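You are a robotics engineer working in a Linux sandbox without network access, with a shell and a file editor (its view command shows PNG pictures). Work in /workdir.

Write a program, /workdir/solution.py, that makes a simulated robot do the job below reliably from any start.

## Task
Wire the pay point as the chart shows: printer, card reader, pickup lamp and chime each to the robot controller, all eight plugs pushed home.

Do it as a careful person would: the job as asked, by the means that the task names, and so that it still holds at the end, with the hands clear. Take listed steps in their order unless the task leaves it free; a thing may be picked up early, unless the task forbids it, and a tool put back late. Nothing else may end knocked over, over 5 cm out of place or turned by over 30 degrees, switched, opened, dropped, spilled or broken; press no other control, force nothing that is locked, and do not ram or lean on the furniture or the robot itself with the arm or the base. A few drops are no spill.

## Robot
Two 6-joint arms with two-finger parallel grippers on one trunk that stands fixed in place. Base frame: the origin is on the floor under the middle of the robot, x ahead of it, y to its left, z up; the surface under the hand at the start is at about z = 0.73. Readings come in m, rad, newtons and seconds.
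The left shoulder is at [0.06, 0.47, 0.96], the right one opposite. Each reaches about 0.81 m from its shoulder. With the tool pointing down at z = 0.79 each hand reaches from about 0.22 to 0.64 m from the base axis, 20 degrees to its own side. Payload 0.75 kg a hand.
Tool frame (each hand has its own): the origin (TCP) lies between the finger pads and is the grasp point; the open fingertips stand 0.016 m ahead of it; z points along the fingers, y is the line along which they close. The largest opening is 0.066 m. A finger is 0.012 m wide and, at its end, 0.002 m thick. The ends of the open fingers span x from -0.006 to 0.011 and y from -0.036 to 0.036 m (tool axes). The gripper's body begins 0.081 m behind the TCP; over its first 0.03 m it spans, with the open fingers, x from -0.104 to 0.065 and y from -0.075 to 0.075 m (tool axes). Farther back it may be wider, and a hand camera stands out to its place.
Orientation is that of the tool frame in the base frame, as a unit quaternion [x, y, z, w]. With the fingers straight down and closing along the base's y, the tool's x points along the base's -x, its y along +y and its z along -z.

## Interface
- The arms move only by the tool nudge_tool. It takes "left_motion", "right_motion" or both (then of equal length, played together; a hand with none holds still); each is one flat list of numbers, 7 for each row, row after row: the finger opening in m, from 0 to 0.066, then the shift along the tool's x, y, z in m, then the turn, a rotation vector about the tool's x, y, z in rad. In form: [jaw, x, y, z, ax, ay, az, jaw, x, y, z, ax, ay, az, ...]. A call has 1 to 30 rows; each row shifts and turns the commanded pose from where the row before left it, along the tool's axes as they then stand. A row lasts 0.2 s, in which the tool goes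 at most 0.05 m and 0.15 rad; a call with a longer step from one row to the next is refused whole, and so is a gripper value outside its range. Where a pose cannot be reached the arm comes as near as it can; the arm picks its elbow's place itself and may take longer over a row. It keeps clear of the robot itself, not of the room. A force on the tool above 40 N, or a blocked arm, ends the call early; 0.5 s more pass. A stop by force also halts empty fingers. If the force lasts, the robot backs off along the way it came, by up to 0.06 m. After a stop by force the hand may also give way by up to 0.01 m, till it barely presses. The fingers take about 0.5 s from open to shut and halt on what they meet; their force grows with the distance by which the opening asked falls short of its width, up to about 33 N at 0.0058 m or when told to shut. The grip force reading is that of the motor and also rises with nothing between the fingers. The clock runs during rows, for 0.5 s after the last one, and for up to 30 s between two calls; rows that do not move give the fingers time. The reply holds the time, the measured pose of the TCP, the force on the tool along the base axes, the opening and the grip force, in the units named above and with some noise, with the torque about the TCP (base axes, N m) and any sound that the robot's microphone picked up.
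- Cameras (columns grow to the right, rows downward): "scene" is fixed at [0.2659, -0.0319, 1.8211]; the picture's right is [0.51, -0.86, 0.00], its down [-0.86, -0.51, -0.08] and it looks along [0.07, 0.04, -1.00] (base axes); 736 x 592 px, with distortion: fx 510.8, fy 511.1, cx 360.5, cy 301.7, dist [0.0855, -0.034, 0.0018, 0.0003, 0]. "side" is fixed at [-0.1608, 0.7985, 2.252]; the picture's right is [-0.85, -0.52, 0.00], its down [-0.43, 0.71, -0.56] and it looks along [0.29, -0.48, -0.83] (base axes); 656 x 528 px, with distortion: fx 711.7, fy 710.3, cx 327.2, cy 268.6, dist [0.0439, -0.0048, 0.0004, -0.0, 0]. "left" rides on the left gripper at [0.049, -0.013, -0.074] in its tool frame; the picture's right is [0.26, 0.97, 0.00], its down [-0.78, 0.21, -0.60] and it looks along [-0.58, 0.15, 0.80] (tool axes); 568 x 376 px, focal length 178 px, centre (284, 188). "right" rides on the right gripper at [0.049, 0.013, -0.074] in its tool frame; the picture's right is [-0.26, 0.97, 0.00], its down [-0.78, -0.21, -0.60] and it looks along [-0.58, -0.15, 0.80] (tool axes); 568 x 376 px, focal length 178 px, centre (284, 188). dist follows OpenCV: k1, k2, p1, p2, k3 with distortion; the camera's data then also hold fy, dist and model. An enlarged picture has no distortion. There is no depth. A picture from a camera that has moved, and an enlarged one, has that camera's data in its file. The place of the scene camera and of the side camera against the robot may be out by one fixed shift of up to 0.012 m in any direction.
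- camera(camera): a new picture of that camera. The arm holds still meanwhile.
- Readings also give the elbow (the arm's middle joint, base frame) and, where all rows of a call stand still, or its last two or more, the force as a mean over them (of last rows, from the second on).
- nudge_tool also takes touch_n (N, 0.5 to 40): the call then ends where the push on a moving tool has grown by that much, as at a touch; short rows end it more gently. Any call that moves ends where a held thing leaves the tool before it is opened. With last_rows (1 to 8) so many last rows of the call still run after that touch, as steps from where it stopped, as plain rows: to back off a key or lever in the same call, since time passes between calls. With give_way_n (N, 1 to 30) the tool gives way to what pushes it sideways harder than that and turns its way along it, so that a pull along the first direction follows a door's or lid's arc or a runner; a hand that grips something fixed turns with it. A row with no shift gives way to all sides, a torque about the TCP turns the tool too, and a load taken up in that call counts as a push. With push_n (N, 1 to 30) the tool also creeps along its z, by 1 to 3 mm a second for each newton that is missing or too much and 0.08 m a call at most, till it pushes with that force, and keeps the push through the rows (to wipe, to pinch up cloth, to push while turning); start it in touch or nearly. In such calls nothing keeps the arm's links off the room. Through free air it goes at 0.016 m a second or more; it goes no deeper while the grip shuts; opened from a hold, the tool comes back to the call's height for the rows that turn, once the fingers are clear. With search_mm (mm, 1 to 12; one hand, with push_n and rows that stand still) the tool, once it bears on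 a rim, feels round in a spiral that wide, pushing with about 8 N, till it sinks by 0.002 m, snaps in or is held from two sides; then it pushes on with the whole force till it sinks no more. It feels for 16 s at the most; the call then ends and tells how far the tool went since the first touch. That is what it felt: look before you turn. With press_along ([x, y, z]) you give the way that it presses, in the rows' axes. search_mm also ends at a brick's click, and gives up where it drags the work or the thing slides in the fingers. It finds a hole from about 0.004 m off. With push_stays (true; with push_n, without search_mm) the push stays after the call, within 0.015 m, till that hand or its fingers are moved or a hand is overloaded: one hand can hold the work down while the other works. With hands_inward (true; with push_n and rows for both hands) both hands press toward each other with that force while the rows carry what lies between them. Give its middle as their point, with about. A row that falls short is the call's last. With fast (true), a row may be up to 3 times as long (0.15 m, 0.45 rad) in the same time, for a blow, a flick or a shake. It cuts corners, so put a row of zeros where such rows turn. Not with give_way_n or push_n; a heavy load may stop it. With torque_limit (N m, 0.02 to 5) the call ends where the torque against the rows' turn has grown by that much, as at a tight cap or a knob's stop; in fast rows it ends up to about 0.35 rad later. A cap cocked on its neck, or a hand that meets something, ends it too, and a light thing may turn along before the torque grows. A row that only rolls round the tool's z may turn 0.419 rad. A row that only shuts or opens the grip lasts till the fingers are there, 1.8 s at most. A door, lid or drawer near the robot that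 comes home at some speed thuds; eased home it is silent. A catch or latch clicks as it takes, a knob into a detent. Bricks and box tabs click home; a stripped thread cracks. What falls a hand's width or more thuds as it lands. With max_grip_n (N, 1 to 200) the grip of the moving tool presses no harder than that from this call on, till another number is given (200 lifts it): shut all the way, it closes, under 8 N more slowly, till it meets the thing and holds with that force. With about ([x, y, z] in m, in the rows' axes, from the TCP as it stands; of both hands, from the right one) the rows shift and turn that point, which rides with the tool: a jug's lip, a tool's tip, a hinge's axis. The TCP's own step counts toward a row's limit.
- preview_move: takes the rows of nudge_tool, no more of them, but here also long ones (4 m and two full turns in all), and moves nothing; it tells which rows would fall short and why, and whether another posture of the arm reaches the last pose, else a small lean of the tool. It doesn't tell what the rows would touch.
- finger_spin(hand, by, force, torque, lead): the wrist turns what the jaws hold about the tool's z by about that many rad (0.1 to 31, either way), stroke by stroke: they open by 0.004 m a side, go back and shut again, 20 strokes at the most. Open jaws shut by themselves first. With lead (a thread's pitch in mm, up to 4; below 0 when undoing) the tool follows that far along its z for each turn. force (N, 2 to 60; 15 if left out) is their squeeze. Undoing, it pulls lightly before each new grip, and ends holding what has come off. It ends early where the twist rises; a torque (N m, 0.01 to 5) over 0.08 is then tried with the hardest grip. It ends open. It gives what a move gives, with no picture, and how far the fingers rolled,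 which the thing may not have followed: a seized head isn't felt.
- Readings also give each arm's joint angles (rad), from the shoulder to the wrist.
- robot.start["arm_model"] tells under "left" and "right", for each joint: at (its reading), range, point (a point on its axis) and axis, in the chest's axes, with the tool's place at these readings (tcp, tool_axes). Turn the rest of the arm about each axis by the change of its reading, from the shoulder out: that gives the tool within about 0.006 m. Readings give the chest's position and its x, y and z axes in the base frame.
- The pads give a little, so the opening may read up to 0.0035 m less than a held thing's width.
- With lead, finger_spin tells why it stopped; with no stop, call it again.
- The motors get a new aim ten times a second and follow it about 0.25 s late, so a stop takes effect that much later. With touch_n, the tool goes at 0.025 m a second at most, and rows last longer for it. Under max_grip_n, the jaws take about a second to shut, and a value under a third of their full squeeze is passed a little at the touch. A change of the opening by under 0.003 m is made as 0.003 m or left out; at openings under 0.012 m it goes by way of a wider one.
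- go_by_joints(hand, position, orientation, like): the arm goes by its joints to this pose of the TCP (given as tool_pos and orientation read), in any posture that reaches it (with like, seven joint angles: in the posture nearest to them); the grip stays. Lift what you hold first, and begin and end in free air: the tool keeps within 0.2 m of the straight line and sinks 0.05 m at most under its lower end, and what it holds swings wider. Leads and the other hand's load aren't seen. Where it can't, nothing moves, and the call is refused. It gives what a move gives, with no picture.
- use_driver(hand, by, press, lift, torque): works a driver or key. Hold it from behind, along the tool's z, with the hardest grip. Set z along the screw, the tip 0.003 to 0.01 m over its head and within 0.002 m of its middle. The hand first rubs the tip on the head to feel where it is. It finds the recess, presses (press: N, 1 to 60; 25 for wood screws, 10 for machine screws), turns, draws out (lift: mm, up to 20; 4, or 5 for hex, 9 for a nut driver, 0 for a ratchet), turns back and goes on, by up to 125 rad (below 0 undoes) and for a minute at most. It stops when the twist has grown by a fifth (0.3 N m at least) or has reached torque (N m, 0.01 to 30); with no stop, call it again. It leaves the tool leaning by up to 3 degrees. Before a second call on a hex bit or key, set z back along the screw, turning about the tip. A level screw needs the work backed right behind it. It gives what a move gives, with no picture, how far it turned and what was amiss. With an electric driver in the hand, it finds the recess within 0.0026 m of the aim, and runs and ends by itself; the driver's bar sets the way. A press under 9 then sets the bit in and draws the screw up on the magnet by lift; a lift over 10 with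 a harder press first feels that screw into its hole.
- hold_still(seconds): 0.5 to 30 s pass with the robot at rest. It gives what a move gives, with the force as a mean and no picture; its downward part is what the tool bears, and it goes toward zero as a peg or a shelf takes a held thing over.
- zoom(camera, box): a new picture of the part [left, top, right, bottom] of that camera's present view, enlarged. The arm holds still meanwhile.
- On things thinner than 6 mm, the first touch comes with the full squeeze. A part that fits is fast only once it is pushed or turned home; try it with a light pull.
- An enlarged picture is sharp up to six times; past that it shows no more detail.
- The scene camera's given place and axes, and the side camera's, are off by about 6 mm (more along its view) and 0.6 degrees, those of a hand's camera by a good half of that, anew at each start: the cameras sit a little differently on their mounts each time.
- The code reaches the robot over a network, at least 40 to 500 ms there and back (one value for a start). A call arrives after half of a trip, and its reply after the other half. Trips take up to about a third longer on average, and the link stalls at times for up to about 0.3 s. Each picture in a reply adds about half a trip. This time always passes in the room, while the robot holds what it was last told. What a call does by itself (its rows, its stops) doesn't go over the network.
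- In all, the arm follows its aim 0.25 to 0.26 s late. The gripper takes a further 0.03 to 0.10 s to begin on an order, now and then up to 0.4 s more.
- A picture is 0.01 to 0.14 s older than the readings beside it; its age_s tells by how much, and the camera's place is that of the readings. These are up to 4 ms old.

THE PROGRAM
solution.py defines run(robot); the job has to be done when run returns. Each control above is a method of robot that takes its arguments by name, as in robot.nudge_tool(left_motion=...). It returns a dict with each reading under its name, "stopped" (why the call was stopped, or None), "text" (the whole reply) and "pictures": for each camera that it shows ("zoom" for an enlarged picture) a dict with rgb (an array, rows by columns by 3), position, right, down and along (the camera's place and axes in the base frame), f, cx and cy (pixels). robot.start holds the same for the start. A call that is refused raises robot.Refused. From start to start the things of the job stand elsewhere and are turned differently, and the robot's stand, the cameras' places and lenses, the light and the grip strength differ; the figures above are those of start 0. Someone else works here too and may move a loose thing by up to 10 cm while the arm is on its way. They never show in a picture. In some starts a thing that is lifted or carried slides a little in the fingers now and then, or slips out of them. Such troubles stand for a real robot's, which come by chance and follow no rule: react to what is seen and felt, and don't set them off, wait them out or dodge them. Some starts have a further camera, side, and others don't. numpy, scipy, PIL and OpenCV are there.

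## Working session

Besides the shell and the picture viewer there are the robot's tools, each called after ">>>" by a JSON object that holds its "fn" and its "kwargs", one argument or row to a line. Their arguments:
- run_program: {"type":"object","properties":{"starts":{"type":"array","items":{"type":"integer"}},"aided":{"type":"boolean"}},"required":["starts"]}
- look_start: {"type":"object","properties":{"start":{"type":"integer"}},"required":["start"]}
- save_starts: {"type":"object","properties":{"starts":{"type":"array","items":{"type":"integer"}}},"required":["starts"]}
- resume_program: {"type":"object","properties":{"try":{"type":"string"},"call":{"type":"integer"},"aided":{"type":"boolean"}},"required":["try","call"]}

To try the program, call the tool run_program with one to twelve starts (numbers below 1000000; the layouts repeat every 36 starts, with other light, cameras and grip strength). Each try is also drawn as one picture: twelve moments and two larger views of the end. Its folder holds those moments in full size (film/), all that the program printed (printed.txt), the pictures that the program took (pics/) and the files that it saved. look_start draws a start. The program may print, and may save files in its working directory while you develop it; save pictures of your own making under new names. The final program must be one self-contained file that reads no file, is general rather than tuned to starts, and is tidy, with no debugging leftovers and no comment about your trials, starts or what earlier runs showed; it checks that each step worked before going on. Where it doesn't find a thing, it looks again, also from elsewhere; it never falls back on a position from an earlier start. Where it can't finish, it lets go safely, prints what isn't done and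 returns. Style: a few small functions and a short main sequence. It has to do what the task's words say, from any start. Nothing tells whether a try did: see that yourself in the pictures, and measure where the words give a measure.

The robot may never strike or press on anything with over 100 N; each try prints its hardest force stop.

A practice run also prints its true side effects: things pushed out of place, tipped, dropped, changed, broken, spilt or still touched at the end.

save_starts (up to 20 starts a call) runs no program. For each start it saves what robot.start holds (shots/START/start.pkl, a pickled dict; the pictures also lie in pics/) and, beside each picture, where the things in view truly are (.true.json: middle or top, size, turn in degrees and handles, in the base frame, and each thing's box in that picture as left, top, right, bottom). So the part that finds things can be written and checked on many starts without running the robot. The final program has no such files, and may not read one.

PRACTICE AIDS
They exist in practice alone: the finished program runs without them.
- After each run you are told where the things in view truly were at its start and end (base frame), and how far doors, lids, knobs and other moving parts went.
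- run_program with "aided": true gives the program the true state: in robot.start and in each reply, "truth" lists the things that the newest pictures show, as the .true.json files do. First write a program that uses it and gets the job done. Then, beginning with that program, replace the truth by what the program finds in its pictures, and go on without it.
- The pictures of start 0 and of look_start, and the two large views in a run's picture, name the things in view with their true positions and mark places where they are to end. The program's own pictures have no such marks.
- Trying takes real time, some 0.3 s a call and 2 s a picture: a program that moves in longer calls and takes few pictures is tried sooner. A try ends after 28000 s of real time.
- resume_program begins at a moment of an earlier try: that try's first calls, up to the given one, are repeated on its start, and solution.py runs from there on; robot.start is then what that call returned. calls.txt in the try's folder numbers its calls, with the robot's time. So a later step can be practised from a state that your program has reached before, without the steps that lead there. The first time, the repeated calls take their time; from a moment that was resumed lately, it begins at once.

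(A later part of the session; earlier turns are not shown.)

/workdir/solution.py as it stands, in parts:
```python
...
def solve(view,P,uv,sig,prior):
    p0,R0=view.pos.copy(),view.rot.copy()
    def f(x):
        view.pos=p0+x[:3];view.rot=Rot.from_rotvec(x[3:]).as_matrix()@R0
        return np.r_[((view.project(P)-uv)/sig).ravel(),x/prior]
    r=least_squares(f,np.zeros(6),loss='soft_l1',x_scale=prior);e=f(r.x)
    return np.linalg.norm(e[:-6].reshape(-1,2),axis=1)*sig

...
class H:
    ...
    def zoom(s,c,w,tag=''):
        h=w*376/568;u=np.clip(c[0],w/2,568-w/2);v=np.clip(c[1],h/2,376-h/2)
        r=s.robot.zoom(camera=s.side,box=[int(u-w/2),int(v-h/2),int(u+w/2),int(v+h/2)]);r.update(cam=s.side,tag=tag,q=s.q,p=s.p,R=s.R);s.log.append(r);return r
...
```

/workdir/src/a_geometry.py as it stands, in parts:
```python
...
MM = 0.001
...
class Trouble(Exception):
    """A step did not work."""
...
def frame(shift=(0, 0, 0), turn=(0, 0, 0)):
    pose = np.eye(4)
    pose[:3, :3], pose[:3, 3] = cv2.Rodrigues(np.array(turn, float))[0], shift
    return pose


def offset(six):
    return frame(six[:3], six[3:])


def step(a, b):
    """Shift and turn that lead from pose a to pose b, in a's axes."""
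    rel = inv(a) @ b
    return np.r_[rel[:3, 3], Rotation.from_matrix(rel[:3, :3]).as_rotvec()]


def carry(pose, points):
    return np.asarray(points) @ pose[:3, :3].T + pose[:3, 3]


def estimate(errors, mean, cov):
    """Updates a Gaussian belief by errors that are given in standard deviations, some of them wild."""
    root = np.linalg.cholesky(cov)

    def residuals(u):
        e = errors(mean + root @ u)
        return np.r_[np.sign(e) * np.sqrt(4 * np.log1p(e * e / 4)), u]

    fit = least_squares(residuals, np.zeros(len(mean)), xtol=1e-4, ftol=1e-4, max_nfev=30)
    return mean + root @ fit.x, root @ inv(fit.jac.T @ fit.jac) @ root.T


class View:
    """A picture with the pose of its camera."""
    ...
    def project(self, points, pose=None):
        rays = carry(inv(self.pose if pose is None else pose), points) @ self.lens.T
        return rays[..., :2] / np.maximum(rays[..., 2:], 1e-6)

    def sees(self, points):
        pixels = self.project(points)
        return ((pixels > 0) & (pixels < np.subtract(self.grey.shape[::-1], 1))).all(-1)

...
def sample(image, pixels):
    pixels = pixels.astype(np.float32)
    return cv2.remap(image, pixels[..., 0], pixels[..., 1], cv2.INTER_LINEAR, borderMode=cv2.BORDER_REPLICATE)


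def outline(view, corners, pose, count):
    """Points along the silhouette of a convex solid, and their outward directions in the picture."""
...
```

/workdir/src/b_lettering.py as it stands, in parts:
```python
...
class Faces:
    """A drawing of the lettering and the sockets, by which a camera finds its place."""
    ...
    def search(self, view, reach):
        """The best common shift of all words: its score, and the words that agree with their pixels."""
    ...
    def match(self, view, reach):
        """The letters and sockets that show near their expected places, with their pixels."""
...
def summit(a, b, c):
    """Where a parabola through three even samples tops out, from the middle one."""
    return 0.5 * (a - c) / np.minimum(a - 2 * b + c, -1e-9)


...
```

```bash
cd /workdir && cat > src/d_arm.py <<'E'


# ---------------------------------------------------------------- the arms

ROW_GUESS = np.array([0.55, -0.04, 0.73])
# What an arm learns about itself, with the spread it starts from.
JOINT, ROW, MOUNT, SLACK = slice(0, 6), slice(6, 12), slice(12, 18), slice(18, 24)
SPREAD = np.r_[[0.05] * 6, 0.04, 0.08, 0.01, 0.002, 0.002, 0.03, [0.005] * 3, [0.006] * 3, [0.0008] * 3, [0.003] * 3]
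# A joint trails its command by LAG_MIDDLE, give or take LAG_HALF with the way it moves (rad).
LAG_MIDDLE = np.array([0, -8, 0, 0, 0, 0]) * 0.001
LAG_HALF = np.array([9, 15, 11, 7, 7, 7]) * 0.001
OPEN = 0.066


def hand_pose(place, heading, tilt):
    """The tool with its fingers leaning by tilt from straight down toward heading."""
    return frame(place, Z * heading) @ frame(turn=Y * (np.pi - tilt))


def finger(side, jaw, length=14):
    """The wedge at a finger's end, in the tool's frame."""
    rings = [[x, side * (jaw / 2 / MM + y), 16 - back] for back in (0, length)
             for x in (7.5 + 0.18 * back, -2.5 - 0.16 * back) for y in (0, 1.5 + 0.47 * back)]
    return np.array(rings) * MM


class Arm:
    """One arm with its camera. It moves in the row's frame and learns how its readings err."""
    USED = [0, 1, 3, 4, 5, 6]

    def __init__(self, robot, side, faces):
        self.robot, self.side, self.faces = robot, side, faces
        start, model = robot.start, robot.start["arm_model"][side]
        chest = frame(start["chest position"], Rotation.from_matrix(np.transpose(start["chest axes"])).as_rotvec())
        self.zero, self.limits = np.array(model["at"])[self.USED], np.array(model["range"])[self.USED]
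        self.points = carry(chest, np.array(model["point"])[self.USED])
        self.axes = np.array(model["axis"])[self.USED] @ chest[:3, :3].T
        self.axes /= norm(self.axes, axis=1)[:, None]
        self.rest = chest @ frame(model["tcp"], Rotation.from_matrix(np.transpose(model["tool_axes"])).as_rotvec())
        self.belief, self.cov = np.zeros(len(SPREAD)), np.diag(SPREAD ** 2)
        self.jaw, self.lag = OPEN, LAG_MIDDLE.copy()
        self.read(start)
        self.mount = inv(self.chain(self.q)[0]) @ View(start["pictures"][side]).pose
        self.located_at = self.q

    def chain(self, q):
        """The tool's pose in the base frame as the motors have it, and its Jacobian."""
        pose, axes, points = np.eye(4), np.empty((6, 3)), np.empty((6, 3))
        for i, (axis, point, angle) in enumerate(zip(self.axes, self.points, q - self.zero)):
            axes[i], points[i] = pose[:3, :3] @ axis, carry(pose, point)
            joint = frame(turn=axis * angle)
            joint[:3, 3] = point - joint[:3, :3] @ point
            pose = pose @ joint
        pose = pose @ self.rest
        return pose, np.r_[np.cross(axes, pose[:3, 3] - points).T, axes.T]

    def unchain(self, pose, q):
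        """The joint angles near q that give this pose in the base frame, or None."""
        for _ in range(40):
            now, jacobian = self.chain(q)
            error = (step(now, pose).reshape(2, 3) @ now[:3, :3].T).ravel()
            if abs(error).max() < 1e-5:
                return q
            change = np.linalg.solve(jacobian.T @ jacobian + 1e-6 * np.eye(6), jacobian.T @ error)
            q = q + change * min(1, 0.3 / abs(change).max())
        return None

    def tool(self, q=None, belief=None):
        """Where the tool truly is."""
        q, belief = self.q if q is None else q, self.belief if belief is None else belief
        return inv(frame(ROW_GUESS) @ offset(belief[ROW])) @ self.chain(q + belief[JOINT])[0] @ offset(belief[SLACK])

    def eye(self, q=None, belief=None):
        belief = self.belief if belief is None else belief
        return self.tool(q, belief) @ offset(belief[MOUNT]) @ self.mount

    def joints(self, pose):
        """The joint angles, with the wrist bent the usual way, that truly put the tool at pose, or None."""
        target = frame(ROW_GUESS) @ offset(self.belief[ROW]) @ pose @ inv(offset(self.belief[SLACK]))
        q = self.unchain(target, np.array([0.7, 0.4, 1.8, 0, 0.9, 0.7]))
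        if q is None:
            return None
        if q[4] < 0:
            q = q + [0, 0, 0, np.pi, -2 * q[4], np.pi]
        q = (q - self.belief[JOINT] + np.pi) % (2 * np.pi) - np.pi
        return q if ((q > self.limits[:, 0] + 0.06) & (q < self.limits[:, 1] - 0.06)).all() else None

    def read(self, reply):
        def reading(name):
            return np.array(reply[f"{self.side}_{name}"])

        q = reading("joint angles")[self.USED]
        exact = self.unchain(frame(reading("tool_pos"), Rotation.from_quat(reading("orientation")).as_rotvec()), q)
        self.q = q if exact is None else exact
        self.width, self.force, self.reply = float(reading("width")), reading("ft_force"), reply

    def play(self, commands, **options):
        """Runs the command through these joint angles; False if it was stopped."""
        poses = [self.chain(q)[0] for q in [self.q + self.lag, *commands]]
        rows = []
        for a, b in zip(poses, poses[1:]):
            move = step(a, b)
            parts = int(max(norm(move[:3]) / 0.048, norm(move[3:]) / 0.145)) + 1
            between = [a @ offset(move * i / parts) for i in range(parts + 1)]
            rows += [[self.jaw, *step(c, d)] for c, d in zip(between, between[1:])]
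        for first in range(0, len(rows), 30):
            motion = {f"{self.side}_motion": np.ravel(rows[first:first + 30]).tolist()}
            self.read(self.robot.nudge_tool(**motion, **options))
            if self.reply["stopped"]:
                self.lag = LAG_MIDDLE.copy()
                return False
        self.lag = commands[-1] - self.q
        return True

    def glide(self, goal, stride=0.035, **options):
        """Takes the tool along a straight line to these joint angles, leading each joint by its friction."""
        start, end = self.chain(self.q)[0][:3, 3], self.chain(goal)[0][:3, 3]
        count = int(max(norm(end - start) / stride, abs(goal - self.q).max() / (3 * stride))) + 1
        commands, last, lag = [], self.q, np.clip(self.lag, LAG_MIDDLE - LAG_HALF, LAG_MIDDLE + LAG_HALF)
        self.lag = lag
        for share in np.arange(1, count + 1) / count:
            q = self.q + (goal - self.q) * share
            for _ in range(3):
                pose, jacobian = self.chain(q)
                arm = jacobian[:3, :3]
                q[:3] += np.linalg.solve(arm.T @ arm + 1e-3 * np.eye(3), arm.T @ (start + (end - start) * share - pose[:3, 3]))
            lag = np.where(abs(q - last) > 0.001, LAG_MIDDLE + LAG_HALF * np.sign(q - last), lag)
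            commands.append(q + lag)
            last = q
        return self.play(commands, **options)

    def go(self, pose, within=0.01, **options):
        goal = self.joints(pose)
        if goal is None:
            raise Trouble(f"the {self.side} hand cannot reach {pose[:3, 3].round(2)}")
        for _ in range(6):
            if not self.glide(goal, **options):
                raise Trouble(f"the {self.side} hand was stopped: {self.reply['stopped']}")
            if norm(step(self.tool(), pose) * [1, 1, 1, 0.1, 0.1, 0.1]) < within:
                break

    def grip(self, jaw, **options):
        self.jaw = jaw
        self.play([self.q + self.lag] * 3, **options)

    def look(self, point, times):
        """A picture round a point, enlarged so many times."""
        whole = View(self.robot.start["pictures"][self.side])
        size = np.array(whole.grey.shape[::-1])
        half = size / times / 2
        middle = np.clip(whole.project(point, self.eye()), half, size - half)
        box = np.r_[middle - half, middle + half].round().astype(int).tolist()
        view = View(self.robot.zoom(camera=self.side, box=box)["pictures"]["zoom"])
        q = self.unchain(view.pose @ inv(self.mount), self.q)
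        view.q = self.q if q is None else q
        view.pose = self.eye(view.q)
        return view

    def find_fingers(self):
        """Learns how the camera sits on the hand from the outline of the open fingers."""
        view = self.look(carry(self.tool(), Z * 0.012), 2.6)
        dark = cv2.GaussianBlur(view.grey, (0, 0), 1)
        shift, cov = np.zeros(3), np.eye(3) * 0.005 ** 2
        for reach in (40, 30, 20, 10, 5, 3):
            view.pose = frame(shift) @ self.mount
            parts = [outline(view, finger(side, OPEN), np.eye(4), 80) for side in (-1, 1)]
            points, normals = (np.concatenate(both) for both in zip(*parts))
            steps = np.arange(-reach, reach + 0.1, 0.5)
            lines = sample(dark, view.project(points)[:, None] + normals[:, None] * steps[:, None])
            along, strength = strongest(np.gradient(lines, axis=1) * (lines.cumsum(1) / np.arange(1, len(steps) + 1) < 110), steps)
            good = (strength > 5) & (points[:, 2] > 0.003) & view.sees(points)
            pixels = view.project(points) + normals * along[:, None]

            def errors(trial):
                return ((view.project(points, frame(trial) @ self.mount) - pixels) * normals).sum(1)[good] * 6 / reach

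            shift = estimate(errors, shift, cov)[0]
        if (abs(errors(shift)) < 2).sum() < 60:
            return False
        self.belief[MOUNT][:3] = shift
        self.cov[MOUNT, MOUNT] = self.pivot_cov()
        return True

    @staticmethod
    def pivot_cov():
        return np.diag(np.r_[[0.0002] * 3, [0.006] * 3] ** 2)

    def locate(self, view):
        """Corrects the belief by the lettering in a picture; False if too little of it shows."""
        keep = np.ones(len(SPREAD))
        keep[SLACK] = np.exp(-norm(view.q - self.located_at) / 0.5)
        mean, cov = self.belief * keep, self.cov * np.outer(keep, keep) + np.diag(SPREAD ** 2 * (1.01 - keep ** 2) * (np.arange(24) >= 18))

        def fit(found, noise, guess):
            result = estimate(lambda b: (view.project(found[:, :3], self.eye(view.q, b)) - found[:, 3:]).ravel() / noise, mean, cov, guess)
            view.pose = self.eye(view.q, result[0])
            return result

        lost = self.cov[ROW, ROW][1, 1] > 0.04 ** 2
        best, known = (0, []), self.eye(view.q, mean)
        middle = np.array([0, known[1, 3], 0.04])
        for scale, roll in [(s, r) for s in (0.85, 1, 1.18) for r in (-0.07, 0, 0.07)] if lost else [(1, 0)]:
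            view.pose = frame(middle, X * roll) @ frame((known[:3, 3] - middle) * scale - known[:3, 3]) @ known
            best = max(best, self.faces.search(view, (150, 60) if lost else (20, 20)), key=lambda result: result[0])
        view.pose, belief = known, mean
        if len(best[1]) >= 2:
            belief = fit(best[1], 6, mean)[0]
        for reach in (3, 1.2, 0.8):
            found = self.faces.match(view, reach)
            if len(found) < (15 if lost else 6):
                view.pose = self.eye(view.q)
                return False
            belief, spread = fit(found, 0.5, belief)
        self.belief, self.cov, self.located_at = belief, spread, view.q
        view.found = found
        return True
E
python3 - <<'E'
import re
p='/workdir/src/a_geometry.py';s=open(p).read()
s=s.replace('''def estimate(errors, mean, cov):''','''def estimate(errors, mean, cov, guess=None):''')
s=s.replace('''    fit = least_squares(residuals, np.zeros(len(mean)), xtol=1e-4, ftol=1e-4, max_nfev=30)
    return mean + root @ fit.x,''','''    first = np.zeros(len(mean)) if guess is None else np.linalg.solve(root, guess - mean)
    fit = least_squares(residuals, first, xtol=1e-5, ftol=1e-4, max_nfev=40)
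    return mean + root @ fit.x,''')
s+='''

def strongest(scores, steps):
    """Along each line of scores, the place of the highest and its value (0 at a line's end)."""
    rows, top = np.arange(len(scores)), np.clip(scores.argmax(1), 1, len(steps) - 2)
    a, b, c = (scores[rows, top + i] for i in (-1, 0, 1))
    return steps[top] + np.clip(summit(a, b, c), -1, 1) * (steps[1] - steps[0]), b * ((b >= a) & (b >= c))
'''
open(p,'w').write(s)
E
cat > src/dev.py <<'E'


import pickle, time
np.set_printoptions(precision=2, suppress=True, linewidth=200)
LOG = []


class Spy:
    def __init__(s, robot):
        s.robot, s.start, s.Refused, s.n, s.truth = robot, robot.start, robot.Refused, 0, robot.start.get("truth")

    def __getattr__(s, name):
        def call(**k):
            r = getattr(s.robot, name)(**k)
            s.n += 1
            if r.get("truth"): s.truth = r["truth"]
            LOG.append(dict(n=s.n, call=name, args=k, reply={a: b for a, b in r.items() if a != "pictures"}))
            if r.get("stopped"): print("   STOP", s.n, r["stopped"])
            return r
        return call


def note(**k):
    LOG.append(k)


_look = Arm.look
def look(self, point, times, tag=""):
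    v = _look(self, point, times)
    note(view=self.robot.n, tag=tag, side=self.side, rgb=v.rgb.astype(np.uint8), lens=v.lens, q=v.q, pose=v.pose, tool=self.tool(v.q), belief=self.belief.copy(), cov=self.cov.copy(), mount=self.mount, width=self.width, truth=self.robot.truth)
    v.note = LOG[-1]
    return v
Arm.look = look
_locate = Arm.locate
def locate(self, v):
    before = v.pose; t = time.time()
    ok = _locate(self, v)
    d = step(self.tool(v.q), before @ inv(offset(self.belief[MOUNT]) @ self.mount))
    print("   locate", self.side, self.robot.n, ok and (len(v.found), round(float(np.median(norm(v.project(v.found[:, :3]) - v.found[:, 3:], axis=1))), 2)), d[:3] * 1000, np.degrees(d[3:]), "%.1fs" % (time.time() - t))
    v.note.update(pose=v.pose, tool=self.tool(v.q), belief=self.belief.copy(), ok=ok, found=ok and v.found)
    return ok
Arm.locate = locate


def run(robot):
    import traceback
    try:
        main(Spy(robot))
    except Exception:
        traceback.print_exc(); print(traceback.format_exc())
    pickle.dump(LOG, open("log.pkl", "wb"))
E
cat > src/exp2.py <<'E'


def main(robot):
    faces = Faces()
    arms = [Arm(robot, s, faces) for s in ("left", "right")]
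    for a, sg in zip(arms, (1, -1)):
        a.go(hand_pose([-0.26, 0.25 * sg, 0.29], 0, np.radians(20)))
        print(a.side, "fingers", a.find_fingers(), a.belief[MOUNT] * 1000, a.q)
    for a, sg in zip(arms, (1, -1)):
        a.look([-0.13, 0.25 * sg, 0], 1, "whole")
        a.look([-0.13, 0.25 * sg, 0], 2, "survey")
        for p, t, y in (([-0.17, 0.25, 0.17], 35, 0), ([-0.14, 0.1, 0.12], 40, 0), ([-0.13, 0.3, 0.1], 25, -20)):
            a.go(hand_pose(np.array(p) * [1, sg, 1], np.radians(y * sg), np.radians(t)))
            a.locate(a.look([0, p[1] * sg, 0.035], 2, "row"))
        print(a.side, "belief", np.degrees(a.belief[JOINT]), a.belief[ROW] * 1000, a.belief[MOUNT] * 1000, a.belief[SLACK] * 1000)
        a.go(hand_pose([-0.26, 0.25 * sg, 0.29], 0, np.radians(20)))
        a.look([-0.13, 0.25 * sg, 0], 2, "survey2")
E
cat src/a_geometry.py src/b_lettering.py src/d_arm.py src/dev.py src/exp2.py > solution.py && python3 - <<'E'
import sys;sys.path.insert(0,'/workdir')
from solution import *
import geo
class R: pass
r=R();r.start=geo.start(0)
t=time.time();f=Faces();print(time.time()-t)
for s,sg in(('left',1),('right',-1)):
    a=Arm(r,s,f);print(a.q,a.tool())
    for p, t, y in (([-0.26, 0.25, 0.29],20,0),([-0.17, 0.25, 0.17], 35, 0), ([-0.14, 0.1, 0.12], 40, 0), ([-0.13, 0.3, 0.1], 25, -20)):
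        print(a.joints(hand_pose(np.array(p) * [1, sg, 1], np.radians(y * sg), np.radians(t))))
    for n in ((4,8,27,32,37) if sg>0 else (17,48,52)):
        import json
        p=json.load(open(f'runs/005_start0/pics/{n:03d}_zoom.json'));p['rgb']=cv2.imread(f'runs/005_start0/pics/{n:03d}_zoom.png')[...,::-1]
        v=View(p);v.q=a.unchain(v.pose@inv(a.mount),a.q);v.pose=a.eye(v.q);v.note={};r.n=n
        a.locate(v)
    print(a.belief)
E
```

```text
0.5971858501434326
[1.05 0.25 1.17 0.   1.74 1.04] [[-1.    0.01 -0.01 -0.28]
 [ 0.01  1.    0.02  0.14]
 [ 0.01  0.02 -1.    0.35]
 [ 0.    0.    0.    1.  ]]
[ 1.01 -0.16  1.92 -0.32  1.2   1.1 ]
[ 0.9   0.12  2.12 -0.82  0.66  1.5 ]
[ 1.07  0.6   1.57 -0.89  0.81  1.66]
[ 0.57  0.26  2.15 -0.31  0.32  0.49]
   locate left 4 (29, 0.12) [  9.63 -12.84  -0.4 ] [-0.58 -2.03  3.84] 0.6s
   locate left 8 (14, 0.13) [-0.04  0.19 -0.09] [-0.01 -0.01  0.02] 0.2s
   locate left 27 (17, 0.11) [-1.81  0.6  -0.07] [-0.51 -0.47 -0.05] 0.2s
   locate left 32 (27, 0.12) [-1.31  0.74 -1.01] [-0.11 -0.27 -0.1 ] 0.2s
   locate left 37 (18, 0.16) [-0.85  0.44  0.46] [-0.05 -0.01 -0.04] 0.1s
[-0.03 -0.    0.01  0.04  0.01  0.03 -0.01 -0.   -0.    0.   -0.    0.02  0.   -0.   -0.    0.    0.   -0.    0.   -0.   -0.   -0.    0.    0.  ]
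[0.52 0.09 1.42 0.   1.65 0.52] [[-1.   -0.   -0.02 -0.16]
 [-0.    1.   -0.01 -0.24]
 [ 0.02 -0.01 -1.    0.34]
 [ 0.    0.    0.    1.  ]]
[ 0.84 -0.37  2.12 -0.28  1.17  0.92]
[ 0.72 -0.04  2.33 -0.85  0.53  1.4 ]
[ 0.98  0.43  1.9  -1.04  0.67  1.78]
[ 0.35  0.17  2.29  0.    0.24 -0.01]
   locate right 17 (24, 0.14) [  4.27 -12.35 -10.53] [ 0.47  0.2  -0.03] 0.5s
   locate right 48 (16, 0.19) [ 4.79  1.02 -1.43] [-0.32  0.1  -0.03] 0.2s
   locate right 52 (30, 0.18) [-1.58 -3.23  0.38] [ 0.04 -0.03 -0.02] 0.2s
[-0.01  0.    0.    0.   -0.01 -0.01 -0.   -0.01  0.   -0.    0.    0.01  0.    0.    0.01 -0.   -0.   -0.   -0.    0.   -0.   -0.   -0.    0.  ]
```

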